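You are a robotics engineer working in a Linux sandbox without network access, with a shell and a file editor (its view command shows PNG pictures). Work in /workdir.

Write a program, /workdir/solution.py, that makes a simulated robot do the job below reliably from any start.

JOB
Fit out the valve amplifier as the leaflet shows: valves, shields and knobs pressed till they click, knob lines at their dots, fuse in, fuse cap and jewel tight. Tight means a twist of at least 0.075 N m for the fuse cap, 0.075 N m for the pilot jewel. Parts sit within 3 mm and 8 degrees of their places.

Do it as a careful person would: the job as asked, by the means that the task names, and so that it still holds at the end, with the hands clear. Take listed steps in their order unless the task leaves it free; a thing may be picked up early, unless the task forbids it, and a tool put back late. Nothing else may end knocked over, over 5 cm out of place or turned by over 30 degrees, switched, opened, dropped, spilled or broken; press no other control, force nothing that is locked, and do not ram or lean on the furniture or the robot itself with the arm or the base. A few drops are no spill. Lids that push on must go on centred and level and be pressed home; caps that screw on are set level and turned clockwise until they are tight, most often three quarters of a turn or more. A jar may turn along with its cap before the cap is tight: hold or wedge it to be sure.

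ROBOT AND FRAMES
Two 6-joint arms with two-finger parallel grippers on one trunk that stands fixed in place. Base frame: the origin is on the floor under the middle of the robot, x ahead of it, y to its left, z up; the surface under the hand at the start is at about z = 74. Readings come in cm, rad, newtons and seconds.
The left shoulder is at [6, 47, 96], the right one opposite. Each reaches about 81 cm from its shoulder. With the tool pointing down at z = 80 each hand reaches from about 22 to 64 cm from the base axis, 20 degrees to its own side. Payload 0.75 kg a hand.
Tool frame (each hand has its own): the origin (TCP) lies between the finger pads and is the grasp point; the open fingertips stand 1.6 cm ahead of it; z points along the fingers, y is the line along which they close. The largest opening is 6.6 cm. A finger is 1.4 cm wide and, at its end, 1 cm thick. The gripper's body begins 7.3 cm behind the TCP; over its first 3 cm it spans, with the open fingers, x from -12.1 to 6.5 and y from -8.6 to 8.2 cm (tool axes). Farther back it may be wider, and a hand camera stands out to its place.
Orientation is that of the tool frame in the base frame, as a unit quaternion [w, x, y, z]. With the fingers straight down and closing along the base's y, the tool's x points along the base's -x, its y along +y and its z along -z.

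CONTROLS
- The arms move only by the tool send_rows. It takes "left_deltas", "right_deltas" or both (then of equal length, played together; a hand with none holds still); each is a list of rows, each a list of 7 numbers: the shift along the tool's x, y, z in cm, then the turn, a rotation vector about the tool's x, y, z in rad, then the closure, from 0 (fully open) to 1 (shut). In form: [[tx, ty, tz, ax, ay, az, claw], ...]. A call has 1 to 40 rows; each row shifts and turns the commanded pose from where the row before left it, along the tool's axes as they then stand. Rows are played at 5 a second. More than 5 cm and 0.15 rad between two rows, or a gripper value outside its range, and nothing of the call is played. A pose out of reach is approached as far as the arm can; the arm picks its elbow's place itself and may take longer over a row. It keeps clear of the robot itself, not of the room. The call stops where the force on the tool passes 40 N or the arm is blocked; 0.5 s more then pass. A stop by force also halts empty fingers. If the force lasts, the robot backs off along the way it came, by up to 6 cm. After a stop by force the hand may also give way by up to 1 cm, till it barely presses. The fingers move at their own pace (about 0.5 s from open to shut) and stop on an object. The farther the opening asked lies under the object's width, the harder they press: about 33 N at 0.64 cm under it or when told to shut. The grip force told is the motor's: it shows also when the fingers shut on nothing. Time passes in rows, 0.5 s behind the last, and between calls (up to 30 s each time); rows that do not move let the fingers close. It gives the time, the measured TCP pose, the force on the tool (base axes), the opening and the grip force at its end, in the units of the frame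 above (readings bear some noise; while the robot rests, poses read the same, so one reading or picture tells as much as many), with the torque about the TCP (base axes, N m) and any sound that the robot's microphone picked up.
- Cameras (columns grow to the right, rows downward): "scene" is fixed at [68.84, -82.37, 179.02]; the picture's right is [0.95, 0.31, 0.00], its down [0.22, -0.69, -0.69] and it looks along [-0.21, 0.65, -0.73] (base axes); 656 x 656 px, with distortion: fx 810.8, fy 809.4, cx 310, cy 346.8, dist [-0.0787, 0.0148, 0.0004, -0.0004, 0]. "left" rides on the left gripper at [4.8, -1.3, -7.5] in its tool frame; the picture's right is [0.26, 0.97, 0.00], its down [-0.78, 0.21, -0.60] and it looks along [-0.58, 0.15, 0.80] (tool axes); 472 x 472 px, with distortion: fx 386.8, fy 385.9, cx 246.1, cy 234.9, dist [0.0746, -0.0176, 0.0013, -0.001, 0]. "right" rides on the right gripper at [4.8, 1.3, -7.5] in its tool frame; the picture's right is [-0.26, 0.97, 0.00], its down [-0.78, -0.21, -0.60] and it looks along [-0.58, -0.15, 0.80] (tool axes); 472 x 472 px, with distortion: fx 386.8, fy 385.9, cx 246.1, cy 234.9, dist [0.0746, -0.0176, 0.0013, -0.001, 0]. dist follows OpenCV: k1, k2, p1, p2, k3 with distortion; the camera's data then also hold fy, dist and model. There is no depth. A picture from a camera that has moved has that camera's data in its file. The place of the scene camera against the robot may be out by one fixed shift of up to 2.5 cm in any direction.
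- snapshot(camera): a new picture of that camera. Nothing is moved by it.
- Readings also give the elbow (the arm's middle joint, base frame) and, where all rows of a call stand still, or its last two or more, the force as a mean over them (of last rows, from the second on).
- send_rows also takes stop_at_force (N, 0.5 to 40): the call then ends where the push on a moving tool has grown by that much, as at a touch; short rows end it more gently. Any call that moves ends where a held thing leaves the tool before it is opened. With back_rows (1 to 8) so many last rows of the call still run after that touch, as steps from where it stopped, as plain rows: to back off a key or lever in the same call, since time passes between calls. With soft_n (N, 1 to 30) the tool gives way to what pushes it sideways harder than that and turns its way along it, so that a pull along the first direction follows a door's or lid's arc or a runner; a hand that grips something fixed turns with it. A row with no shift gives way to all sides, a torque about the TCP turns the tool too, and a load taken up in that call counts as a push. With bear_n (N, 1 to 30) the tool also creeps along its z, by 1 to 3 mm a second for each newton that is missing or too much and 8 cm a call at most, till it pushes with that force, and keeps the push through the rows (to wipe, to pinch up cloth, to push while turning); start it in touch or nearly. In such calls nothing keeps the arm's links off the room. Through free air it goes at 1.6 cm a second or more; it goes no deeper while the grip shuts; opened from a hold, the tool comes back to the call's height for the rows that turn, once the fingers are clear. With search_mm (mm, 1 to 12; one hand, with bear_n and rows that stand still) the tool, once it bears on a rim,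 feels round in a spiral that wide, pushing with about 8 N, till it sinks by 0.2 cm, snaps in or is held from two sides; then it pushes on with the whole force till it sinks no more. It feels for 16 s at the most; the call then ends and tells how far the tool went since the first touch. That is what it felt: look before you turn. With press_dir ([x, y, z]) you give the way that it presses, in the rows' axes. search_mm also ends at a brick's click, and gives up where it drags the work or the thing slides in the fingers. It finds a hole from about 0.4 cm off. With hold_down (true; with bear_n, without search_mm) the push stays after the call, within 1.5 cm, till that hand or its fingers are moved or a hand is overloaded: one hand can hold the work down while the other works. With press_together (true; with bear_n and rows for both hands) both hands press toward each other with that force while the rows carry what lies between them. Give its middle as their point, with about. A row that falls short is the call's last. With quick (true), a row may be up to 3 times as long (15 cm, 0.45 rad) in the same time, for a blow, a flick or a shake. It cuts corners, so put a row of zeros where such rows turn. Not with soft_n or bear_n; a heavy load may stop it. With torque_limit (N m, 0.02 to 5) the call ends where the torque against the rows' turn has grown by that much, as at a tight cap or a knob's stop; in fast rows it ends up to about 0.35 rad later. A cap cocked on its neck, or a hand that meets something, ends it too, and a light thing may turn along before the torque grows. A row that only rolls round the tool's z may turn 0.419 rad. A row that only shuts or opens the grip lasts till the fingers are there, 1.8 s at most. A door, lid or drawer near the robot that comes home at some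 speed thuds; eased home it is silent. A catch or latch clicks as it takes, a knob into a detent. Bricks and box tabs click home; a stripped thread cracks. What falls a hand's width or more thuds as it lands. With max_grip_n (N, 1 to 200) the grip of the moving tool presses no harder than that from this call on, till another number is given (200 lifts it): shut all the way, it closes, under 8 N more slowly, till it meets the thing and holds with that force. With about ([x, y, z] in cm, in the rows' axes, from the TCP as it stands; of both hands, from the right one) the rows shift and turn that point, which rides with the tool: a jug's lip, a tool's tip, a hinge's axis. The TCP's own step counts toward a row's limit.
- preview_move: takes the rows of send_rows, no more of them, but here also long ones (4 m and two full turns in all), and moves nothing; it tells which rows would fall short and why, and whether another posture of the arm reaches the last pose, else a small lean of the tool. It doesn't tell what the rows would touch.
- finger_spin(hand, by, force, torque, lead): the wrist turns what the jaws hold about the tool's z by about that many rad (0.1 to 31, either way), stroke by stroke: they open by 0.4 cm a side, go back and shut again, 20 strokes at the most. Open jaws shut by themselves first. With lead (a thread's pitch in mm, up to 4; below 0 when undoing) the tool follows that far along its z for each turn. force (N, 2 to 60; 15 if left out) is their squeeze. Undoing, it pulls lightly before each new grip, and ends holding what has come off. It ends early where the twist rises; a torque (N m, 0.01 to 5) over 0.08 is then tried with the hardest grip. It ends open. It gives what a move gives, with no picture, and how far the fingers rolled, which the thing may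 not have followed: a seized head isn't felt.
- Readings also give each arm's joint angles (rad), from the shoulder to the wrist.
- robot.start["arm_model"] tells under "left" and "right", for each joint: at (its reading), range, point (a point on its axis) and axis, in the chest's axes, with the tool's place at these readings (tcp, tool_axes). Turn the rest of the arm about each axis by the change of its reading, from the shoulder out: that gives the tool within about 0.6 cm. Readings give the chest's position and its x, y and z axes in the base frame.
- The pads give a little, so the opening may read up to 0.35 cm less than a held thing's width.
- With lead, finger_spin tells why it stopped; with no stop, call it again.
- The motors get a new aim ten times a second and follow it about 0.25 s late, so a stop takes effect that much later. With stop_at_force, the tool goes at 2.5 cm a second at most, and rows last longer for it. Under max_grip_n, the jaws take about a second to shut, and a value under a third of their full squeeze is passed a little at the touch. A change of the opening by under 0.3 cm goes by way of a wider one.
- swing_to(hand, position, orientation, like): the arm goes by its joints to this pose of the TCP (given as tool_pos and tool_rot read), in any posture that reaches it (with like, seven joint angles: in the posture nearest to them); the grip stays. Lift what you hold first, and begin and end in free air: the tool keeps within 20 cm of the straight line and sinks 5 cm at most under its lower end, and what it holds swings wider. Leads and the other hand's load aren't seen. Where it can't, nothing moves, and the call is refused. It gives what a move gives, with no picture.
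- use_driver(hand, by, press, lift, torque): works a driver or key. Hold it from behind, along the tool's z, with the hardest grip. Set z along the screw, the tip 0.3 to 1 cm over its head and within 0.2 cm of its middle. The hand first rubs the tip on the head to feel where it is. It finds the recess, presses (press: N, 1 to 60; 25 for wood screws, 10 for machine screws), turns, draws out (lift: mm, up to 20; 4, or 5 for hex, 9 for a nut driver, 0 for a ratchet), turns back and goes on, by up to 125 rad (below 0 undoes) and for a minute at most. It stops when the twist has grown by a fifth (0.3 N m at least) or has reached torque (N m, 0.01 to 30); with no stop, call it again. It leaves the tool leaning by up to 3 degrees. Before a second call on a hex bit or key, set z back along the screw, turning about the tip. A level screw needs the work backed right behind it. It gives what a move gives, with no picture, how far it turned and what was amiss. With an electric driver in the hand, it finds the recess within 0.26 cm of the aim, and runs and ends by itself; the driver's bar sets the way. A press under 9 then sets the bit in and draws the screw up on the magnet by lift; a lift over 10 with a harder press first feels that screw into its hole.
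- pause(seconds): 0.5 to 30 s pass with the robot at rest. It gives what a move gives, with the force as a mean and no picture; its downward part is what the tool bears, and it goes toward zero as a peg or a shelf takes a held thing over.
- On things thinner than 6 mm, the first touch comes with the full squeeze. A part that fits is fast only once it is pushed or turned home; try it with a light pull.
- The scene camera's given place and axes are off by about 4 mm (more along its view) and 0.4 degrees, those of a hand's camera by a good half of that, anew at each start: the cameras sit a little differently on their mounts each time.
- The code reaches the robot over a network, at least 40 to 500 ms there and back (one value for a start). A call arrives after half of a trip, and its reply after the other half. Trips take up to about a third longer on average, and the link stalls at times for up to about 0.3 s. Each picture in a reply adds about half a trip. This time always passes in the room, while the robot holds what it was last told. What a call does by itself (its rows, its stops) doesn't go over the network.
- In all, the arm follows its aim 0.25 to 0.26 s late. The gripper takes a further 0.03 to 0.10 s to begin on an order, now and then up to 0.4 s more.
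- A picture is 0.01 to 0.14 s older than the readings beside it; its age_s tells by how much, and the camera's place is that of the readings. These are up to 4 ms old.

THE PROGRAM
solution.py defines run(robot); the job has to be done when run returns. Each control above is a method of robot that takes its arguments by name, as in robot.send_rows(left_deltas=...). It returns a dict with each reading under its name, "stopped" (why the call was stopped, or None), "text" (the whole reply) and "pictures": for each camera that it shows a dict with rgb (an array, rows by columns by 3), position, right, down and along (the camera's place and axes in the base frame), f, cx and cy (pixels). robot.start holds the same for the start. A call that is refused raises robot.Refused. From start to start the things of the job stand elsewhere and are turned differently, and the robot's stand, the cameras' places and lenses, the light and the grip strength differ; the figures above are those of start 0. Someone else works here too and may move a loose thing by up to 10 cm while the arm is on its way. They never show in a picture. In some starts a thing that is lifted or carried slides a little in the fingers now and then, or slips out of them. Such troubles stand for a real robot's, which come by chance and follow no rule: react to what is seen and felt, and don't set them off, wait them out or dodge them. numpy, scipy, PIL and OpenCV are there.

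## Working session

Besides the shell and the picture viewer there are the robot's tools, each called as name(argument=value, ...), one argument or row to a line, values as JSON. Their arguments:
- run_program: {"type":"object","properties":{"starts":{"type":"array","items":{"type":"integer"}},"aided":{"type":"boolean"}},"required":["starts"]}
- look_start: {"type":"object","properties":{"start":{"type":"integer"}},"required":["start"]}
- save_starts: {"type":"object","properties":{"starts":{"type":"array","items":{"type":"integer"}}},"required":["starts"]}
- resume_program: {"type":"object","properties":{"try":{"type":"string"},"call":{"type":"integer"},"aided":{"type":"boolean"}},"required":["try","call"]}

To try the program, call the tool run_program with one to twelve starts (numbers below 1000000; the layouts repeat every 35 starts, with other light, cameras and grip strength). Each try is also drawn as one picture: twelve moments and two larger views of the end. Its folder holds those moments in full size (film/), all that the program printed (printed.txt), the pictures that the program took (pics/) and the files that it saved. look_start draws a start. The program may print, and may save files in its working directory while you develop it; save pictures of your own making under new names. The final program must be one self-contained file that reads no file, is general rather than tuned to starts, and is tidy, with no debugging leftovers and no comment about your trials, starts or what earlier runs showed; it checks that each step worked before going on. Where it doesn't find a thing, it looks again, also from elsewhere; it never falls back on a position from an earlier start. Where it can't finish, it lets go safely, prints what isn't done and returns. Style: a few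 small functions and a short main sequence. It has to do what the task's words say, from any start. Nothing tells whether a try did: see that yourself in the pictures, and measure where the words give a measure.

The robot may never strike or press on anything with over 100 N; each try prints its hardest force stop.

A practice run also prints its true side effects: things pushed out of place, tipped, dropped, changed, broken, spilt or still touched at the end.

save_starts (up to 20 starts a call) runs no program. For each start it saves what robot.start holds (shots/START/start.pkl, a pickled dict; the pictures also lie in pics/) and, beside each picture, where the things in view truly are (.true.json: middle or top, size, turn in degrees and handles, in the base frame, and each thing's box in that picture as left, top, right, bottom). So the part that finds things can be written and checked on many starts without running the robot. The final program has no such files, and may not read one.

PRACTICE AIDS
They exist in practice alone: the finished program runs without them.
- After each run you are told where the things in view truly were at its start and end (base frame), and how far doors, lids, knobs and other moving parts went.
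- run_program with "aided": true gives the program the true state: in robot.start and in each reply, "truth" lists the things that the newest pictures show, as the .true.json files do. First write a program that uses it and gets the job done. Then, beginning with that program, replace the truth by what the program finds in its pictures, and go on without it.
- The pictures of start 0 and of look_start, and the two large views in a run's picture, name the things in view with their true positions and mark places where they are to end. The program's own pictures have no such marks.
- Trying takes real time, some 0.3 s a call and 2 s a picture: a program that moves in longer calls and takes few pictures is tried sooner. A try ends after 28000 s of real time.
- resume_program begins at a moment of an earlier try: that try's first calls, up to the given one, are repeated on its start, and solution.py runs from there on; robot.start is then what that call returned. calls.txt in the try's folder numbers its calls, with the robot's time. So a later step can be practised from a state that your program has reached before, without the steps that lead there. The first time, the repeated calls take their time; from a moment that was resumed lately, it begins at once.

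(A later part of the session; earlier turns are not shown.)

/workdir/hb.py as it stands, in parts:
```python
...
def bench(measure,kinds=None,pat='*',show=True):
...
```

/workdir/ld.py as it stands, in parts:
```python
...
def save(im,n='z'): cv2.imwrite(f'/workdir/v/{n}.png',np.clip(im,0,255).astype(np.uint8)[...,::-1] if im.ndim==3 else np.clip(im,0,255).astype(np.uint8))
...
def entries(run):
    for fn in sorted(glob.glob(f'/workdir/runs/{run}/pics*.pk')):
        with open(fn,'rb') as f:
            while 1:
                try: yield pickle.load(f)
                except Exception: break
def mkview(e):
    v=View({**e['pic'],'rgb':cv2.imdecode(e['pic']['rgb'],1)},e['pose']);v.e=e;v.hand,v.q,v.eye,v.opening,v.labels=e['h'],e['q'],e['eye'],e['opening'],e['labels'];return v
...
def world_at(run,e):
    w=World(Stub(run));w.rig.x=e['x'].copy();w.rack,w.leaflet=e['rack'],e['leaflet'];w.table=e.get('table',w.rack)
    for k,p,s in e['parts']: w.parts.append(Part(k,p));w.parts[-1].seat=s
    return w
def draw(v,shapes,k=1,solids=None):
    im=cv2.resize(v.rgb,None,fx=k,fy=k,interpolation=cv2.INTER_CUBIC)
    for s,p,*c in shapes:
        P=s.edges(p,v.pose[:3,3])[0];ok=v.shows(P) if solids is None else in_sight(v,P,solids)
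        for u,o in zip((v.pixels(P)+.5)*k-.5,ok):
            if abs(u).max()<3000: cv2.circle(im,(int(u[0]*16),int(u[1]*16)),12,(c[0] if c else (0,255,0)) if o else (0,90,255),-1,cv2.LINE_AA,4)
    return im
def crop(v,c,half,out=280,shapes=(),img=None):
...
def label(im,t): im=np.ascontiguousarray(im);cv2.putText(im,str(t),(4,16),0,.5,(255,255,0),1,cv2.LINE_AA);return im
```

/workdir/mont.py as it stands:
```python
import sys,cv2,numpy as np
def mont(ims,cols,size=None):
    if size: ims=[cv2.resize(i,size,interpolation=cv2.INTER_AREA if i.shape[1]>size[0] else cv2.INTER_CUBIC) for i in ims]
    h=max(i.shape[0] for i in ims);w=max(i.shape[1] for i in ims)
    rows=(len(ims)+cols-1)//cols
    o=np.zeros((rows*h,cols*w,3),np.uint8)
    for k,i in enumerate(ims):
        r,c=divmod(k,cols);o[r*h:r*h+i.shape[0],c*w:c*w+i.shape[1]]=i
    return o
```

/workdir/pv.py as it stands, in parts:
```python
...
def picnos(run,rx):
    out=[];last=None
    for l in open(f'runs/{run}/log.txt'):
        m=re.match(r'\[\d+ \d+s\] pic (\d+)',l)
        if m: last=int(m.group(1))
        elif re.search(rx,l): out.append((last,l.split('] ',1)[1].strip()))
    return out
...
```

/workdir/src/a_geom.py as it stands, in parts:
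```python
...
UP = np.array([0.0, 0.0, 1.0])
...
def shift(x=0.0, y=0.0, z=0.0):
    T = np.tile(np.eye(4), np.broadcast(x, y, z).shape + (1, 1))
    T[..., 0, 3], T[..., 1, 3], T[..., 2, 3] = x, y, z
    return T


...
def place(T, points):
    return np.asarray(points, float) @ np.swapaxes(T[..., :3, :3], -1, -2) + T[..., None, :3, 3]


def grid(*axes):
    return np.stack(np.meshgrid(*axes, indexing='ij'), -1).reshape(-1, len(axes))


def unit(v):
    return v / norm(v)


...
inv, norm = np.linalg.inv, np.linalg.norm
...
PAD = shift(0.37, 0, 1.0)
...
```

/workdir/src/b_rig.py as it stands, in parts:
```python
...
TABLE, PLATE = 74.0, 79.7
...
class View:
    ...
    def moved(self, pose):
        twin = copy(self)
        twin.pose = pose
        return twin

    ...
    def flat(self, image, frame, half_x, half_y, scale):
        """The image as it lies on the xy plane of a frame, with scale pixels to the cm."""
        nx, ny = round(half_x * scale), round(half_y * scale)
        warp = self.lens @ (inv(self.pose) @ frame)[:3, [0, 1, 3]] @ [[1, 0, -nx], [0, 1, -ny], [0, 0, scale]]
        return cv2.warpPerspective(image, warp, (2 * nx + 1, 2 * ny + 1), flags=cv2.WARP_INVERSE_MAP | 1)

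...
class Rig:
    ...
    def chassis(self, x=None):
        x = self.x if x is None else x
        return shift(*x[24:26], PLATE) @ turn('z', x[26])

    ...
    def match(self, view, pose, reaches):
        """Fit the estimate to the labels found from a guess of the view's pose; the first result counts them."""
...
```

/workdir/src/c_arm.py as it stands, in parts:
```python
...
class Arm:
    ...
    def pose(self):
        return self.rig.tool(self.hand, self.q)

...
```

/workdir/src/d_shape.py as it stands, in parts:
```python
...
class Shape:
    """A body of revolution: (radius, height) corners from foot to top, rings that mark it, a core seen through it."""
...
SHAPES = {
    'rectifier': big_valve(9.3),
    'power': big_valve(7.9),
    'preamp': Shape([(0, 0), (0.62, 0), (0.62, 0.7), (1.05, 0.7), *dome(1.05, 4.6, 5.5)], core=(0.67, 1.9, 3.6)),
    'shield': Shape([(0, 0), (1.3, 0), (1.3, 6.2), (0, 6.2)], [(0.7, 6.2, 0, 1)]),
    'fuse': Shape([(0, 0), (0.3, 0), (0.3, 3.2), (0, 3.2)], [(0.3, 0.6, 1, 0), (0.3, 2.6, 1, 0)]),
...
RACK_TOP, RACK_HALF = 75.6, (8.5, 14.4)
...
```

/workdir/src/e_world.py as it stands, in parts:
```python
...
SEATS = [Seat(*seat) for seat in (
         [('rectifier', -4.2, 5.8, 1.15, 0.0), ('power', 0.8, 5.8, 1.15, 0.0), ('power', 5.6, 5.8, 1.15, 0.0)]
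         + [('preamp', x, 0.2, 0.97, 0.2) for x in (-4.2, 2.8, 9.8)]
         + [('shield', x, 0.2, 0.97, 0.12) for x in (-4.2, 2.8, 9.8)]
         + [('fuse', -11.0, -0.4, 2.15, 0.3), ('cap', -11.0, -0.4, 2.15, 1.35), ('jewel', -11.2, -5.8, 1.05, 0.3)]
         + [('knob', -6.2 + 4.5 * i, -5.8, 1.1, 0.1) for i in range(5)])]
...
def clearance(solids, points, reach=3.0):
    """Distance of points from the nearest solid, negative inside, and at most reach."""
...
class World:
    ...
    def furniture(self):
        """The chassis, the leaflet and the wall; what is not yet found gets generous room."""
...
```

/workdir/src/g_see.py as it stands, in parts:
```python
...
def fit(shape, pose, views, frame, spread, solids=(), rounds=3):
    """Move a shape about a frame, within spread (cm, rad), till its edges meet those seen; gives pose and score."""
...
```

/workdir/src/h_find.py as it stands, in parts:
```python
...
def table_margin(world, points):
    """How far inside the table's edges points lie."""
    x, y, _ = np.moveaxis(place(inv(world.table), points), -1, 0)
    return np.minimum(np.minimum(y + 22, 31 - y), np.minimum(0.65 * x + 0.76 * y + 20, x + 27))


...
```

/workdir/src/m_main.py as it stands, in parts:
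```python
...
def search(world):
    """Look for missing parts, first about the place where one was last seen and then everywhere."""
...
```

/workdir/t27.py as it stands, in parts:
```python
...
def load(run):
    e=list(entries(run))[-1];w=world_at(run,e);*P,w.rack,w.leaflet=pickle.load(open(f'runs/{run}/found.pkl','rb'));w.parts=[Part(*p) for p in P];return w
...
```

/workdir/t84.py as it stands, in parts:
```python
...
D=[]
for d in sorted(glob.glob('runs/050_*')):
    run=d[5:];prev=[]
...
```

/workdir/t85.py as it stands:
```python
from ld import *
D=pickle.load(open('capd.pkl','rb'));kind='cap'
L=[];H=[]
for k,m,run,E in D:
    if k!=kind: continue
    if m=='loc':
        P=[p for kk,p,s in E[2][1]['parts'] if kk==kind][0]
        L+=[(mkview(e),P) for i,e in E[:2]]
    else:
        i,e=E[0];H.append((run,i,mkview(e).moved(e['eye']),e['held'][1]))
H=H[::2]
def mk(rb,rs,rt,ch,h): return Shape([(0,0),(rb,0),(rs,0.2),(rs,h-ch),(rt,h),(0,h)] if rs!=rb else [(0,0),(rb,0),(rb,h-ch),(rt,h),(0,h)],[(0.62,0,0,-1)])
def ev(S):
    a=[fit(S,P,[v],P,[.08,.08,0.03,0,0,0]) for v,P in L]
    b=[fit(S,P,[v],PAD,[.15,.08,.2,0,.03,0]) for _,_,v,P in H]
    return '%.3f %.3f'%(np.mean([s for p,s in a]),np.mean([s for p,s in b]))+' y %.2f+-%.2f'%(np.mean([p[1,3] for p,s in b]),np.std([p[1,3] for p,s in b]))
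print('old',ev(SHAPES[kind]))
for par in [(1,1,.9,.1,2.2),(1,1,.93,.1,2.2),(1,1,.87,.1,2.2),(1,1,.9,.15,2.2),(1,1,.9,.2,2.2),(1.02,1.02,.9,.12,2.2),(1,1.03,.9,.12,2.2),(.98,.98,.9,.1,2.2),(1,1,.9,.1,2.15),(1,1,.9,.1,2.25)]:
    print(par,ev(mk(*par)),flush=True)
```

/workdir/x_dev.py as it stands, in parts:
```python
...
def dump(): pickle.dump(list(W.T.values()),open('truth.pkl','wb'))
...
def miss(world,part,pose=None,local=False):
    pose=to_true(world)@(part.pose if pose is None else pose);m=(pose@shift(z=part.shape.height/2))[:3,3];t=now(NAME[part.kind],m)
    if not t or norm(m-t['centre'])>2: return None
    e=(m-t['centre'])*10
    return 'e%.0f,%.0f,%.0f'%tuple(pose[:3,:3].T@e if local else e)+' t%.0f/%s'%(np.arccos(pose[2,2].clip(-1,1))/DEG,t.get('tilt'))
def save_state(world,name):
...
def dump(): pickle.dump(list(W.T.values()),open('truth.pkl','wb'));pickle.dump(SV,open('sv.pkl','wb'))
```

```bash
cd /workdir && export OMP_NUM_THREADS=1 && sed -i '/^for par/,$d' t85.py && cat >> t85.py <<'E'
for par in [(1,1,.93,.15,2.2),(1,1,.95,.15,2.2),(1.02,1.02,.93,.15,2.2),(1.02,1.02,.95,.15,2.2),(1,1.03,.93,.2,2.2),(1,1.04,.93,.2,2.2),(1,1.04,.95,.2,2.2),(1,1.04,.91,.25,2.2),(1,1.02,.93,.17,2.2),(1,1.02,.92,.17,2.2),(1,1.02,.93,.17,2.24),(1,1.02,.93,.17,2.16)]:
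    print(par,ev(mk(*par)),flush=True)
E
python t85.py
```

```text
old 0.524 0.400 y -0.01+-0.08
(1, 1, 0.93, 0.15, 2.2) 0.495 0.449 y 0.02+-0.07
(1, 1, 0.95, 0.15, 2.2) 0.497 0.440 y 0.02+-0.08
(1.02, 1.02, 0.93, 0.15, 2.2) 0.566 0.469 y 0.02+-0.08
(1.02, 1.02, 0.95, 0.15, 2.2) 0.572 0.456 y 0.01+-0.08
(1, 1.03, 0.93, 0.2, 2.2) 0.558 0.456 y 0.01+-0.08
(1, 1.04, 0.93, 0.2, 2.2) 0.577 0.469 y 0.02+-0.08
(1, 1.04, 0.95, 0.2, 2.2) 0.580 0.461 y 0.02+-0.08
(1, 1.04, 0.91, 0.25, 2.2) 0.546 0.487 y 0.02+-0.08
(1, 1.02, 0.93, 0.17, 2.2) 0.543 0.454 y 0.02+-0.08
(1, 1.02, 0.92, 0.17, 2.2) 0.537 0.474 y 0.02+-0.08
(1, 1.02, 0.93, 0.17, 2.24) 0.564 0.464 y 0.02+-0.08
(1, 1.02, 0.93, 0.17, 2.16) 0.519 0.447 y 0.02+-0.08
```

```bash
cd /workdir && export OMP_NUM_THREADS=1 && cat > t86.py <<'E'
from ld import *
ims=[]
HOLD=Shape([(0,0),(1.0,0),(1.0,0.9),(0.65,0.9),(0.65,2.15),(0,2.15)],[(0.35,2.15,0,1)])
for a in sys.argv[1:]:
    run,ids=a.split(':');ids=list(map(int,ids.split(',')))
    for i,e in enumerate(entries('050_start'+run)):
        if i in ids:
            v=mkview(e);w=world_at('050_start'+run,e);ch=w.rig.chassis()@shift(-11,-.4)
            sh=[(HOLD,ch,(255,0,255)),(SHAPES['fuse'],ch@shift(z=.3),(0,255,255))]
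            if e['held']: sh+=[(SHAPES['cap'],v.pose@inv(v.eye)@e['held'][1])]
            ims.append(label(crop(v,(ch@shift(z=2.8))[:3,3],3.0,460,sh,255*(v.rgb/255.)**.55),run+' %d'%i))
save(mont(ims,3))
E
awk '/===== 10/,/===== 11/' runs/050_start52/log.txt | grep -E "pic " | cut -c1-110 | tail -5; python t86.py 52:124,125,131,133,135,144
```

```text
[1309 131s] pic 142 right [32. -6. 84.] [ 1.   0.7  1.5  0.6  0.5 -0.9] 0 []
[1312 131s] pic 143 right [ 46. -13.  94.] [ 0.7  0.7  1.2  0.4  0.9 -0.8] 0 []
[1315 131s] pic 144 right [ 47. -13.  92.] [ 0.7  0.7  1.2  0.3  0.9 -0.7] 0 []
[1361 133s] pic 145 right [ 42. -11.  93.] [0.8 0.6 1.3 0.  0.8 0. ] 4 [ 0.8  0.1 -0.3 -0.1  0.2  0.6]
[1481 134s] pic 146 right [ 41. -15. 102.] [ 0.7  0.6  1.1 -0.1  1.4  0.4] 12 [-0.   0.1 -0.2 -0.4 -0.1 -0. ]
```

View /workdir/v/z.png

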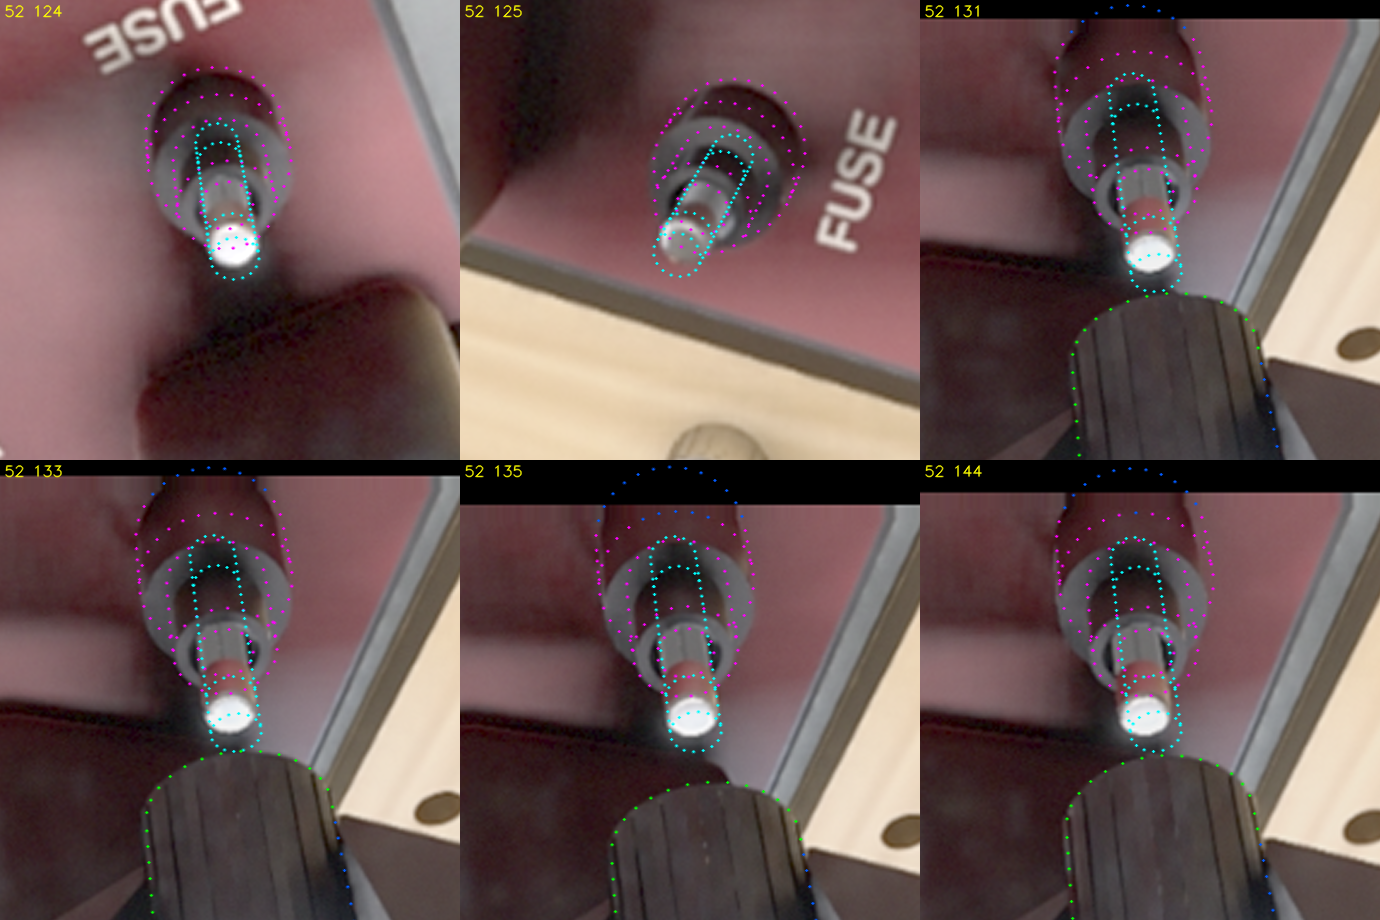

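```bash
cd /workdir && export OMP_NUM_THREADS=1 && cat > t87.py <<'E'
import re
from ld import *
import ld
kind=sys.argv[1];idx=[s.kind for s in SEATS].index(kind)
class A: pass
B=[]
for d in sorted(glob.glob('runs/050_*')):
    run=d[5:];log=open(d+'/log.txt').read().split('\n');E={i:e for i,e in enumerate(entries(run)) if e['held'] and e['held'][0]==kind}
    seq=[];pk=[]
    for l in log+['] pic 9999']:
        m=re.search(r'\] pic (\d+)',l)
        if m:
            i=int(m.group(1))
            if pk and seq: B.append((run,list(seq),pk,E.get(i)))
            pk=[]
            seq=seq+[E[i]] if i in E else []
        m=re.search(r'peck \d+ (\S+)',l)
        if m: pk.append(list(map(float,m.group(1).split(','))))
pickle.dump(B,open('capb.pkl','wb'))
E
python t87.py cap; cat > t88.py <<'E'
from ld import *
import ld
B=pickle.load(open('capb.pkl','rb'))
def mk(rb,rs,rt,ch,h=2.2): return Shape([(0,0),(rb,0),(rs,0.2),(rs,h-ch),(rt,h),(0,h)] if rs!=rb else [(0,0),(rb,0),(rb,h-ch),(rt,h),(0,h)],[(0.62,0,0,-1)])
C=[SHAPES['cap'],mk(1,1.04,.91,.25),mk(1,1.04,.93,.2),mk(1.02,1.02,.92,.16),mk(1,1,.9,.15)]
for run,seq,pk,nxt in B:
    e=seq[-1];v=mkview(e);used=nxt['held'][1] if nxt else e['held'][1];prior=seq[0]['held'][1];T=v.pose@inv(v.eye)
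    ray=unit((T@used)[:3,3]-v.pose[:3,3]);u=unit(ray*[1,1,0]);R=np.array([u,np.cross(UP,u),UP])
    f=lambda P:'%4.1f %4.1f %4.1f'%tuple(R@((T@P)-(T@used))[:3,3]*10)
    ok=not nxt;views=[mkview(x).moved(x['eye']) for x in seq[-2:]]
    out=[]
    for S in C:
        P,s=max((fit(S,fit(S,h,views,PAD,[.15,.1,.2,0,.03,0])[0],views,PAD,[.08,.05,.08,0,.02,0]) for h in (used,prior)),key=lambda f:f[1]);out.append(f(P)+' %.2f'%s)
    print(run[9:],'true %4.1f %4.1f'%tuple(-R[:2,:2]@pk[-1][:2]) if ok else '  no          ','z%4.1f'%(8-np.median([p[2] for p in pk[:-1]]) if len(pk)>1 else np.nan),'| pri',f(prior),'|',' | '.join(out))
E
python t88.py
```

```text
35 true -1.4  0.4 z 0.0 | pri -0.4  0.8 -1.1 | -0.2  0.1  0.1 0.48 | -1.8  0.2  1.5 0.66 | -1.6  0.0  1.2 0.66 | -1.1  0.2  1.1 0.59 | -2.0  0.2  1.6 0.57
37   no           z-4.0 | pri -9.0 -0.9  7.5 |  0.3 -0.1 -0.3 0.43 | -9.7 -0.0  6.5 0.49 | -9.5 -0.0  6.4 0.49 | -9.1 -0.2  6.2 0.50 | -9.8 -0.2  6.8 0.51
37   no           z-3.0 | pri -9.8 -0.9  8.2 | -0.3  0.0  0.3 0.37 | -10.4 -0.0  7.4 0.45 | -9.7 -0.1  6.4 0.43 | -9.8 -0.2  6.8 0.46 | -10.5 -0.1  7.6 0.44
37   no           z-3.0 | pri -9.9 -0.8  8.2 | -0.1  0.0  0.1 0.42 | -10.4  0.0  7.2 0.50 | -10.5 -0.0  7.2 0.49 | -9.6 -0.1  6.6 0.51 | -10.7 -0.2  7.5 0.51
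37 true -1.3  0.5 z 1.0 | pri -0.5 -0.4 -2.0 |  1.6  0.7 -1.1 0.42 | -3.0  0.2  2.8 0.53 |  0.0  0.3  0.9 0.38 | -2.4  0.1  2.4 0.51 | -3.0  0.2  2.9 0.50
38 true -0.9 -0.5 z 0.0 | pri -0.5  0.2 -1.9 | -0.5  0.0  0.3 0.39 | -3.8 -0.1  2.6 0.54 | -3.9 -0.1  2.6 0.55 | -3.2 -0.1  2.3 0.54 | -4.1 -0.0  3.0 0.55
41 true -0.9 -0.4 z nan | pri -1.6 -1.0 -1.3 |  1.8 -0.0 -0.7 0.42 | -2.1 -0.2  1.5 0.52 | -2.2 -0.2  1.3 0.50 | -1.6 -0.3  1.2 0.53 | -2.3 -0.3  1.6 0.53
43   no           z-3.0 | pri -0.4  1.0 -3.3 |  0.4 -0.1 -0.4 0.40 |  1.0  0.3 -2.1 0.61 |  1.0  0.2 -2.5 0.60 |  1.6  0.3 -2.8 0.60 |  0.9  0.3 -1.9 0.59
43 true  0.9  0.4 z-2.0 | pri -0.2  1.0 -2.8 |  1.3  0.1 -1.9 0.42 |  0.8  0.2 -1.7 0.66 |  1.0  0.1 -1.9 0.65 |  1.3  0.2 -2.0 0.62 |  0.6  0.3 -1.3 0.61
44 true -0.4  0.9 z-0.5 | pri  1.0 -0.9 -0.7 | -1.0  0.0  0.3 0.40 | -2.5  0.0  1.1 0.52 | -2.4  0.1  0.9 0.52 | -2.3  0.1  1.1 0.53 | -2.6  0.2  1.3 0.53
45   no           z 0.0 | pri -1.9  0.3 -2.8 | -0.1 -0.0  0.1 0.45 | -3.8 -0.2  2.6 0.60 | -3.6 -0.2  2.4 0.60 | -3.1 -0.2  2.2 0.58 | -3.8 -0.1  2.7 0.57
45   no           z 0.0 | pri -1.9  0.3 -2.9 | -2.0 -0.3  1.0 0.48 | -3.3 -0.0  2.4 0.64 | -3.3 -0.1  2.2 0.63 | -2.8 -0.1  2.1 0.59 | -3.4 -0.0  2.5 0.59
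45 true -0.8 -0.6 z nan | pri -1.4  0.5 -2.7 | -2.0 -0.4  0.9 0.43 | -3.6 -0.1  2.6 0.61 | -3.6 -0.1  2.4 0.60 | -3.0 -0.1  2.2 0.56 | -3.7  0.1  2.8 0.55
47 true -1.3  0.5 z nan | pri -0.7 -0.1 -1.1 | -0.4 -0.1  0.4 0.37 | -3.5  0.0  2.4 0.48 | -3.5 -0.0  2.2 0.48 | -3.2 -0.0  2.3 0.47 | -4.1 -0.0  2.8 0.45
48 true -1.3  0.5 z 1.0 | pri -0.9 -0.7 -1.0 | -0.3 -0.2  0.1 0.35 | -3.2 -0.3  2.6 0.50 | -3.1 -0.3  2.5 0.47 | -2.4 -0.2  2.2 0.52 | -3.3 -0.2  2.9 0.52
50 true -1.2  0.7 z nan | pri -2.9  1.1  1.8 |  0.2  0.0 -0.1 0.46 | -1.7  0.2  1.3 0.62 | -1.4  0.2  1.0 0.61 | -1.1  0.2  1.0 0.60 | -2.0  0.3  1.6 0.60
52   no           z 0.0 | pri  0.3 -0.8 -0.4 | -0.3 -0.2  0.0 0.42 | -1.8  0.1  1.5 0.43 | -0.5 -0.2  0.8 0.44 | -3.3 -0.3  2.1 0.58 | -2.4  0.2  1.8 0.44
52   no           z 1.0 | pri  0.5 -0.7 -0.6 |  0.1 -0.0 -0.1 0.46 | -2.4  0.1  1.8 0.49 | -1.2 -0.0  1.1 0.46 | -2.9 -0.1  2.0 0.60 | -4.1 -0.2  2.8 0.61
52   no           z 0.0 | pri  0.2 -0.7 -0.5 | -0.1 -0.1  0.0 0.46 | -4.0 -0.1  2.7 0.59 | -2.9 -0.0  1.9 0.52 | -3.4 -0.2  2.2 0.60 | -3.7 -0.2  2.5 0.57
52 true -0.4  0.9 z 1.0 | pri  0.0 -0.8 -0.9 |  0.1  0.0  0.1 0.45 | -3.6 -0.1  2.7 0.63 | -3.6 -0.0  2.5 0.62 | -3.0 -0.0  2.3 0.62 | -3.4 -0.0  2.7 0.61
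```

```bash
cd /workdir && export OMP_NUM_THREADS=1 && cat > t89.py <<'E'
from ld import *
B=pickle.load(open('capb.pkl','rb'))
for run,seq,pk,nxt in B:
    e=seq[-1];v=mkview(e);used=e['held'][1];T=v.pose@inv(v.eye)
    ray=unit((T@used)[:3,3]-v.pose[:3,3]);u=unit(ray*[1,1,0]);R=np.array([u,np.cross(UP,u),UP])
    print(run[9:],'ok' if not nxt else 'no',' '.join('%.0f,%.0f,%.0f'%(*(-R[:2,:2]@p[:2]),p[2]) for p in pk).replace('-0','0'))
E
python t89.py; grep -n -B1 -A40 "pic 131" runs/050_start52/log.txt | cut -c1-100 | sed -n 1,40p
```

```text
35 ok -1,0,8 -1,0,5
37 no -2,1,12 -3,0,12 -3,3,12 -1,2,12 -1,2,12 1,-1,12 -1,0,12 0,0,12 -2,1,12 -1,-1,12 1,1,12 0,0,12 -1,0,12 0,-1,12 2,1,12 1,0,12 -1,-2,12 3,-2,12
37 no -1,1,11 -2,-1,11 0,0,11 0,0,11 1,-1,11 2,1,11 1,1,11 -2,-1,11 -2,-1,11 2,1,11 1,-2,11 0,1,11 0,-1,11 1,-2,11 -2,2,11 1,-1,11 -1,0,11 0,3,11
37 no -1,-1,11 -3,2,11 -1,2,12 -1,2,11 -1,2,12 -1,1,11 -1,1,11 1,1,11 1,-1,11 -1,-1,11 2,1,11 1,-2,11 0,1,11 1,0,11 -4,0,11 -2,-1,11 0,-1,11 2,1,11
37 ok -1,2,7 -2,1,7 0,-1,7 0,1,7 -1,0,7 1,0,7 0,-1,7 2,1,7 -1,0,7 0,0,7 2,-1,7 1,2,7 0,0,7 -2,-1,7 2,-1,7 0,1,7 2,1,7 -1,0,3
38 ok 0,0,8 -1,0,4
41 ok -1,0,5
43 no -2,1,11 -2,1,11 -2,1,11 -2,1,11 0,0,11 0,0,11 1,0,11 1,-2,11 0,-1,11 1,0,11 1,0,11 2,0,11 -2,-1,11 0,3,11 2,-1,11 0,2,11 -2,-1,11 2,2,11
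43 ok -2,1,10 -1,0,10 -2,1,10 1,0,6
44 ok -1,1,9 1,1,8 0,1,5
45 no 1,-1,8 -1,1,8 -1,0,8 0,1,8 0,0,8 1,1,8 2,-1,8 0,-1,8 1,1,8 0,-1,8 -2,-1,8 0,0,8 1,0,8 2,0,8 2,-1,8 1,1,8 0,-1,8 -1,2,8
45 no -1,1,18 -2,0,8 -1,0,8 -1,-1,8 1,-2,8 1,-2,8 1,1,8 -2,2,8 0,1,8 0,0,8 1,-1,8 1,1,8 -1,1,8 -1,-1,8 1,0,8 0,1,8 -2,2,8 0,-2,8
45 ok -1,-1,3
47 ok -1,1,4
48 ok -2,1,7 -1,0,4
50 ok -1,1,4
52 no 1,0,8 -2,0,8 -2,0,7 -3,2,7 -1,0,7 0,1,8 -1,0,8 -1,0,8 0,-1,8 1,0,8 0,-1,8 0,2,8 1,0,8 0,1,8 0,-1,8 2,0,8 0,1,8 1,0,8
52 no -1,0,7 0,1,7 -1,0,7 0,-1,8 0,1,8 1,0,8 -1,0,7 0,-1,7 1,0,7 0,-2,8 1,0,8 -1,-2,7 1,2,7 -1,2,7 0,-1,7 1,0,7 1,0,7 0,-1,7
52 no 0,0,17 0,0,8 -1,0,8 0,1,8 -2,0,8 0,-1,8 1,0,8 0,-1,8 1,0,8 0,1,8 0,-1,8 -1,0,8 0,1,7 1,0,8 -1,-2,8 1,0,8 0,0,8 0,-1,8
52 ok -1,0,7 0,-1,7 0,1,4
377-[703 119s] hold 0.36/0.36 [ 0. -1. -2.] None L0
378:[706 119s] pic 131 right [ 47. -13.  91.] [ 0.7  0.7  1.2  0.4  0.8 -0.8] 0 []
379-[706 120s] hold 0.39/0.39 [ 0. -0. -1.] None L0
380-[712 120s]   f 0.0 [ 0.4  0.2 17.5] F [5. 4. 4.] 
381-[713 120s]   f 3.0 [-0.3 -0.8 12.3] F [-0. -0.  2.] 
382-[714 120s]   f 3.0 [-1.  -1.   8.8] F [ 2. -0.  5.] 
383-[715 120s]   f 3.0 [-0.5 -0.6  7.9] F [4. 3. 7.] 
384-[716 120s] peck 0 -1,-1,8 
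385-[725 120s]   f 0.0 [0.1 0.7 7.6] F [-14. -11.   4.] 
386-[726 120s]   f 3.0 [0.9 1.5 7.6] F [ 1. -1.  8.] 
387-[727 120s] peck 1 1,2,8 
388-[734 120s]   f 0.0 [0.1 0.9 7.9] F [1. 0. 5.] 
389-[735 120s]   f 3.0 [0.9 1.8 7.2] F [ 9.  6. 10.] 
390-[736 120s] peck 2 1,2,7 
391-[742 120s]   f 0.0 [2.3 1.2 7.8] F [-8. -6.  4.] 
392-[743 120s]   f 0.0 [3.  1.2 8. ] F [0. 0. 4.] 
393-[744 120s]   f 3.0 [3.5 2.1 7.3] F [4. 2. 8.] 
394-[745 120s] peck 3 3,2,7 
395-[755 120s]   f 0.0 [0.2 0.7 7.7] F [-15. -12.   4.] 
396-[756 120s]   f 0.0 [0.4 1.  7.7] F [-14. -10.   4.] 
397-[757 120s]   f 3.0 [1.2 2.  7.3] F [3. 1. 8.] 
398-[758 120s] peck 4 1,1,7 
399-[767 120s]   f 0.0 [0.3 0.4 8.5] F [-0.  1.  4.] 
400-[768 120s]   f 3.0 [1.1 0.9 8. ] F [3. 2. 7.] 
401-[769 120s] peck 5 1,-1,8 
402-[778 120s]   f 0.0 [1.4 0.5 8. ] F [-3. -3.  4.] 
403-[779 120s]   f 3.0 [2.1 1.3 7.6] F [-0. -2.  7.] 
404-[780 120s] peck 6 0,1,8 
405-[788 121s]   f 0.0 [2.8 1.4 8.5] F [-1. -0.  3.] 
406-[789 121s]   f 3.0 [3.  1.6 7.7] F [-11.  -8.   5.] 
407-[790 121s] peck 7 1,1,8 
408-[798 121s]   f 0.0 [0.6 0.8 8.4] F [-7. -6.  3.] 
409-[799 121s]   f 3.0 [1.6 1.1 7.8] F [6. 4. 7.] 
410-[800 121s] peck 8 -1,0,8 
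411-[809 121s]   f 0.0 [ 0.4  1.7 11.3] F [-7. -5.  4.] 
412-[810 121s]   f 3.0 [0.9 1.6 8.4] F [5. 4. 5.] 
413-[811 121s]   f 3.0 [1.1 2.2 7.8] F [5. 3. 8.] 
414-[812 121s] peck 9 -1,-1,8 
415-[820 121s]   f 0.0 [0.5 0.2 8.1] F [-7. -5.  4.] 
416-[821 121s]   f 3.0 [1.4 1.  7.7] F [3. 2. 8.] 
```

```bash
cd /workdir && export OMP_NUM_THREADS=1 && cat > st.py <<'E'
import sys,re,glob,collections
K=collections.defaultdict(list);TR=collections.Counter()
for d in sorted(glob.glob('/workdir/runs/%s_*'%sys.argv[1])):
    kind=None;n=0;tr=[]
    for l in open(d+'/log.txt'):
        m=re.match(r'\[(\d+) (\d+)s\] (.*)',l)
        if not m: continue
        t=m.group(3);calls=m.group(1)
        if t.startswith('====='):
            if n: K[kind].append(n)
            kind=t.split()[2];n=0
        if t.startswith('peck'): n+=1
        if t.startswith(('TROUBLE','EXC','STOP','unlatched','home')): tr.append(kind[:4]+':'+t.replace('TROUBLE ','').replace('is no longer where it was','GONE').replace('the ','')[:42] if kind else t[:60])
    if n: K[kind].append(n)
    print(d[14:],calls,t[:8],'; '.join('%s%s'%(k,' x%d'%c if c>1 else '') for k,c in collections.Counter(re.sub(r'stopped in row \d+ \((.)\w+ hand\): ',r'\1 ',x) for x in tr).items())[:600])
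for k,v in K.items(): print(k,sorted(v))
E
python st.py 050; awk '/===== 16/,0' runs/050_start35/log.txt | grep -E "pic |locate|searched" | cut -c1-90 | head -40
```

```text
050_start35 1285 END 1 rect:rectifier GONE x2; knob:knob GONE; knob:no way was found to take knob to its seat x4
050_start37 1965 END 0 cap:cap did not go in; jewe:jewel GONE
050_start38 1434 END 0 shie:hand finds no room at shield
050_start41 1330 END 0 rect:hand finds no room at rectifier
050_start43 1380 END 0 rect:rectifier GONE
050_start44 1529 END 0 prea:preamp GONE x2; knob:knob does not point at its dot; knob:knob GONE
050_start45 1560 END 0 
050_start47 1394 END 0 cap:STOP r held  x11; cap:STOP r force x3; cap:fingers missed cap; cap:cap does not come tight; cap:home shield snap
050_start48 1143 END 0 
050_start50 1387 END 0 cap:STOP r held  x14; cap:fingers missed cap; cap:home shield snap; jewe:jewel GONE
050_start52 1801 END 2 cap:cap did not go in; knob:hand did not get to its place
050_start53 169 END 17 rect:rectifier GONE x5
rectifier [1, 1, 1, 1, 1, 1, 1, 1, 1, 2, 2]
power [1, 1, 1, 1, 1, 1, 1, 1, 1, 1, 1, 1, 1, 1, 1, 1, 1, 1, 1, 1, 1, 4]
preamp [1, 1, 1, 1, 1, 1, 1, 1, 1, 1, 1, 1, 1, 1, 1, 1, 1, 1, 1, 1, 1, 1, 1, 1, 1, 1, 1, 1, 1, 1, 1, 1, 2]
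shield [1, 1, 1, 1, 1, 1, 1, 1, 1, 1, 1, 1, 1, 1, 1, 1, 2, 2, 2, 2, 2, 2, 2, 2, 2, 2, 2, 2, 2, 3, 3, 3, 4]
fuse [1, 1, 1, 1, 1, 1, 1, 2, 2, 3, 3]
cap [1, 1, 1, 2, 2, 2, 3, 22, 37, 57, 72]
jewel [1, 1, 1, 1, 1, 1, 1, 1, 1, 1, 2]
knob [1, 1, 1, 1, 1, 1, 1, 1, 1, 1, 1, 1, 1, 1, 1, 1, 1, 1, 1, 1, 1, 1, 1, 1, 1, 1, 1, 1, 1, 1, 1, 1, 1, 1, 1, 1, 1, 1, 1, 1, 1, 1, 1, 1, 1, 1, 1, 1, 1, 1, 2, 2]
[1129 158s] pic 178 right [ 32. -11.  98.] [ 0.9  0.6  1.2  0.1  1.5 -0.2] 0 []
[1131 158s] pic 179 right [29.  7. 96.] [ 1.1  0.8  0.9 -0.1  1.5  2.1] 11 [ 0.3  0.1 -0.1
[1131 159s] locate 0.20 2.1 None
[1133 159s] pic 180 right [49. -3. 97.] [0.7 0.9 0.9 0.6 1.5 2.3] 0 []
[1135 159s] pic 181 right [ 42. -14.  97.] [ 0.7  0.8  0.8  0.3  1.8 -0.9] 0 []
[1135 160s] locate 0.14 2.0 None
[1139 161s] pic 182 right [ 52. -25. 101.] [ 0.5  0.8  0.8  0.1  1.7 -1.2] 10 [-0.2  0.6 -
[1141 161s] pic 183 right [ 39. -11.  96.] [ 0.9  0.6  1.2  0.1  1.4 -1.3] 0 []
[1144 161s] pic 184 left [34. 10. 97.] [ 0.8  0.6  1.3  0.3  1.3 -0.1] 12 [ 0.1 -0.2 -0.1 
[1147 161s] pic 185 right [ 39. -14. 101.] [ 0.7  0.6  1.2  0.3  1.4 -0.2] 4 [ 0.4  0.5  0
[1149 161s] pic 186 right [22. -7. 96.] [ 1.2  0.5  1.4 -0.1  1.3  0.3] 0 []
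[1152 163s] pic 187 left [34. 18. 96.] [0.7 0.4 1.6 0.1 1.1 0.1] 0 []
[1154 163s] pic 188 left [38. 31. 97.] [ 0.5  0.3  1.7 -0.3  1.3  0.1] 0 []
[1156 163s] pic 189 left [22. 25. 96.] [0.8 0.1 2.1 0.1 1.1 0.3] 0 []
[1159 163s] pic 190 right [ 48. -18. 100.] [ 0.6  0.7  0.9  0.1  1.5 -0.1] 6 [-0.5 -0.1  0
[1161 163s] pic 191 right [28. -5. 97.] [ 1.   0.8  1.   0.1  1.6 -0.1] 0 []
[1164 163s] pic 192 left [31. 49. 97.] [-0.1 -0.   2.2  0.2  1.  -0.8] 0 []
[1168 164s] pic 193 left [61. 27. 97.] [ 0.5  0.7  1.2 -0.3  1.1 -2.3] 0 []
[1172 164s] pic 194 left [ 52.   1. 100.] [ 0.9  0.7  1.2 -0.5  0.5 -2.2] 12 [ 0.5  0.2  0
[1174 164s] pic 195 left [41.  7. 96.] [ 0.9  0.6  1.3  0.1  1.2 -2.1] 0 []
[1176 164s] pic 196 left [35. 29. 96.] [ 0.7  0.   2.2 -0.1  0.8 -2.2] 0 []
[1178 164s] pic 197 left [50. 43. 99.] [ 0.3  0.3  1.7 -0.3  1.3 -2.2] 0 []
[1181 164s] pic 198 right [33. -6. 97.] [ 1.   0.7  1.1 -0.1  1.4  0.1] 2 [ 0.5  1.1  0.3 
[1183 164s] pic 199 right [ 65. -23. 100.] [0.2 0.9 0.8 0.8 1.3 2.2] 14 [ 0.2  0.7  2.1 -1
[1186 164s] pic 200 left [24. 20. 96.] [ 0.9  0.2  2.   0.2  1.  -0.3] 4 [-0.6 -0.3  0.2  
[1188 165s] pic 201 left [54. 15. 97.] [ 0.5  0.7  1.2 -0.1  1.1  1.8] 0 []
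[1188 170s] searched {} [('rectifier', np.float64(0.34), 'e-0,1,-0 t0/0'), ('knob', np.flo
[1191 171s] pic 202 right [50. -5. 97.] [0.6 0.7 1.3 0.7 0.6 1.1] 2 [ 0.5 -0.4  0.   0.4  
[1195 171s] pic 203 right [58. -6. 99.] [0.6 0.9 0.9 0.6 0.9 2.1] 4 [ 0.3 -0.8 -0.3  0.5  
[1195 172s] locate 0.35 1.8 None
[1199 173s] pic 204 right [47. -1. 97.] [0.7 0.8 1.  0.1 0.9 1.5] 6 [ 0.7 -0.7 -0.6  0.3  
[1203 174s] pic 205 right [57. -7. 98.] [ 0.7  0.8  0.9 -0.1  0.9 -2.5] 4 [-1.2 -0.3 -0.5 
[1203 174s] locate 0.16 2.7 None
[1205 174s] pic 206 right [54. -7. 99.] [ 0.8  0.8  1.1 -0.4  0.9 -2.1] 5 [-1.2 -0.6 -1.3 
[1207 174s] pic 207 right [54. -7. 99.] [ 0.8  0.8  1.1 -0.4  0.9 -2.1] 5 [-0.5 -0.1 -1.  
[1207 175s] locate 0.46 1.1 None
[1209 176s] pic 208 right [54. -5. 99.] [ 0.8  0.8  0.9 -0.4  0.9 -2.1] 0 []
[1213 176s] pic 209 right [49.  5. 97.] [ 1.   0.9  0.8 -0.7  1.  -2.9] 8 [ 0.1  0.1  0.1 
[1213 176s] locate 0.54 1.8 None
[1215 177s] pic 210 right [49. -5. 97.] [ 1.   0.9  0.9 -0.8  1.1 -1.3] 0 []
```

```bash
cd /workdir && export OMP_NUM_THREADS=1 && cat > t80.py <<'E'
from ld import *
run=sys.argv[1];ids=[int(a) for a in sys.argv[3:]];kind=sys.argv[2];ims=[]
for i,e in enumerate(entries(run)):
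    if i in ids:
        v=mkview(e);P=[(SHAPES[k],p,(0,255,0) if k==kind else (255,0,255)) for k,p,s in e['parts'] if p is not None and not s]
        ims.append(label(draw(v,P),i))
save(mont(ims,3))
E
python t80.py 050_start35 knob 178 179 183 186 202 208
```

```text
(no output)
```

View /workdir/v/z.png

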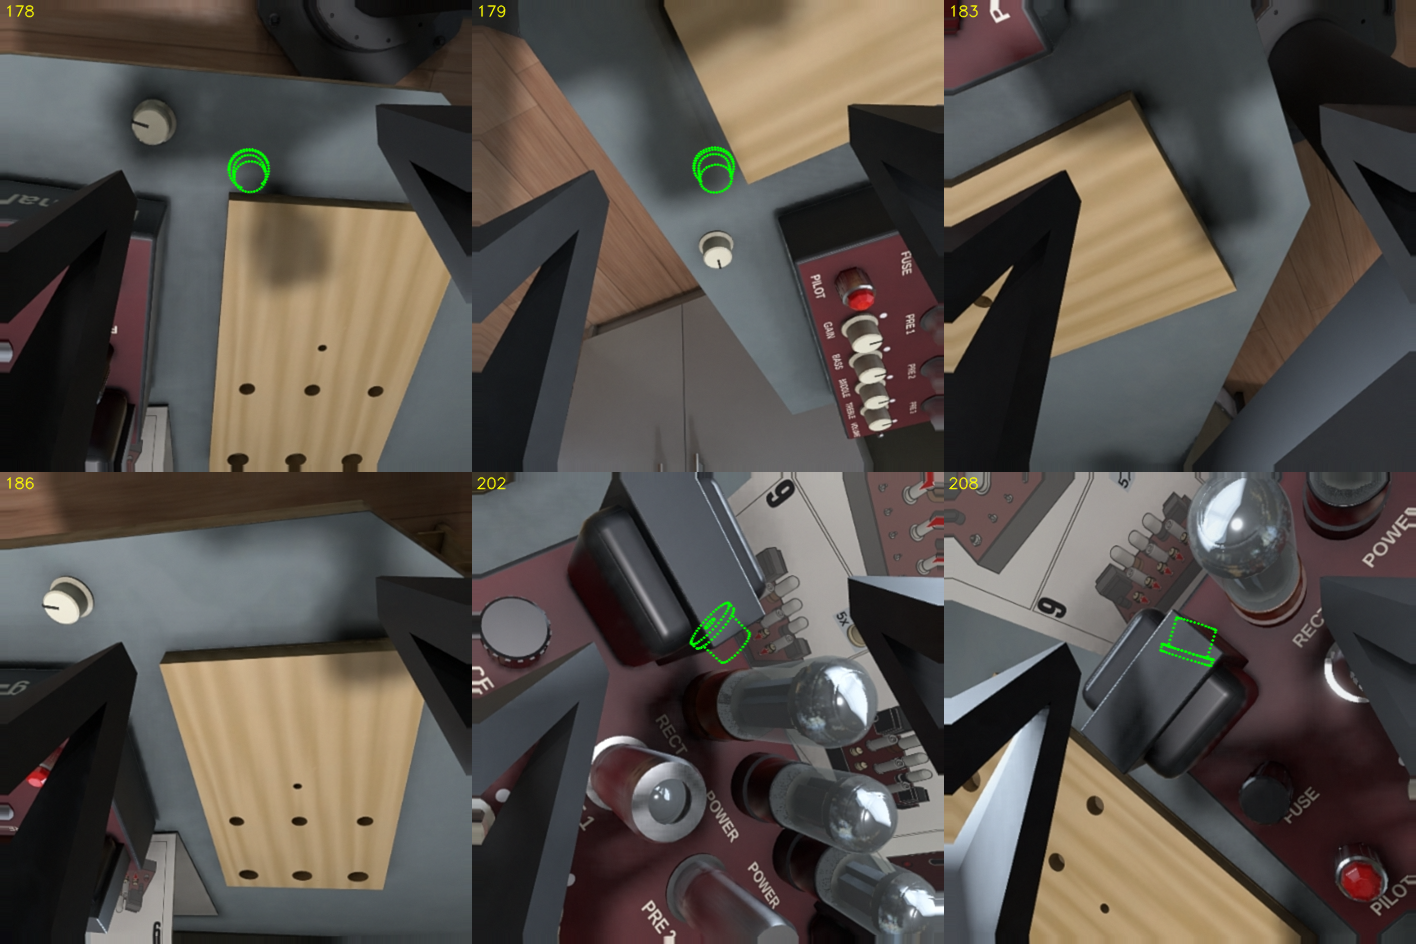

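```bash
cd /workdir && export OMP_NUM_THREADS=1 && cat > t90.py <<'E'
from ld import *
run='050_start35';E={i:e for i,e in enumerate(entries(run)) if 178<=i<=210}
w=world_at(run,E[183]);V=[mkview(E[i]) for i in range(183,187)]
p=np.array([[37.1,-10.1,74]]);print(place(inv(w.table),p),table_margin(w,p),place(inv(w.rig.chassis()),p),clearance(w.furniture(),p+UP))
for i in (202,204,208): 
    P=[p for k,p,s in E[i]['parts'] if k=='knob' and not s][0][None,:3,3];print(P,place(inv(w.rig.chassis()),P),place(inv(w.leaflet),P),clearance(w.furniture(),P+UP))
sp=bench(w,.33);print(norm((sp-p)[:,:2],axis=1).min())
# top view of the whole table
ims=[]
for r in ('050_start35','050_start37','050_start44'):
    acc=np.zeros((701,701,3));wt=np.zeros((701,701,1))
    for i,e in enumerate(entries(r)):
        if e['rack'] is not None and not e['held'] and e['pose'][2,3]>94:
            v=mkview(e);F=e['table']@shift(8,4,TABLE-RACK_TOP);m=v.flat(np.float32(v.free),F,50,50,7)[...,None]
            m=m*(place(inv(v.pose)@F,grid(np.linspace(-50,50,701),np.linspace(-50,50,701),[0])[:,[1,0,2]])[:,2].reshape(701,701,1)>5)
            acc+=v.flat(np.float32(v.rgb),F,50,50,7)*m;wt+=m;ww=world_at(r,e)
    im=np.uint8(acc/(wt+1e-6));s=place(inv(F),bench(ww,1.5))
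    for x,y,_ in s: cv2.circle(im,(int(350+7*x),int(350+7*y)),1,(0,255,0),-1)
    ims.append(im[::-1][60:640,60:640])
save(mont(ims,3))
E
python t90.py
```

```text
[[ 12.55 -20.08  -1.6 ]] [1.92] [[-13.21 -14.6   -5.7 ]] [3.]
[[57.31  0.03 80.68]] [[-7.82  7.35  0.98]] [[ 8.14 -8.02  6.68]] [-0.52]
[[56.14  0.09 80.64]] [[-8.62  6.51  0.94]] [[ 7.31 -8.83  6.64]] [-1.32]
[[55.99  0.49 80.7 ]] [[-9.03  6.65  1.  ]] [[ 6.91 -8.67  6.7 ]] [-1.73]
2.5830561800175946
```

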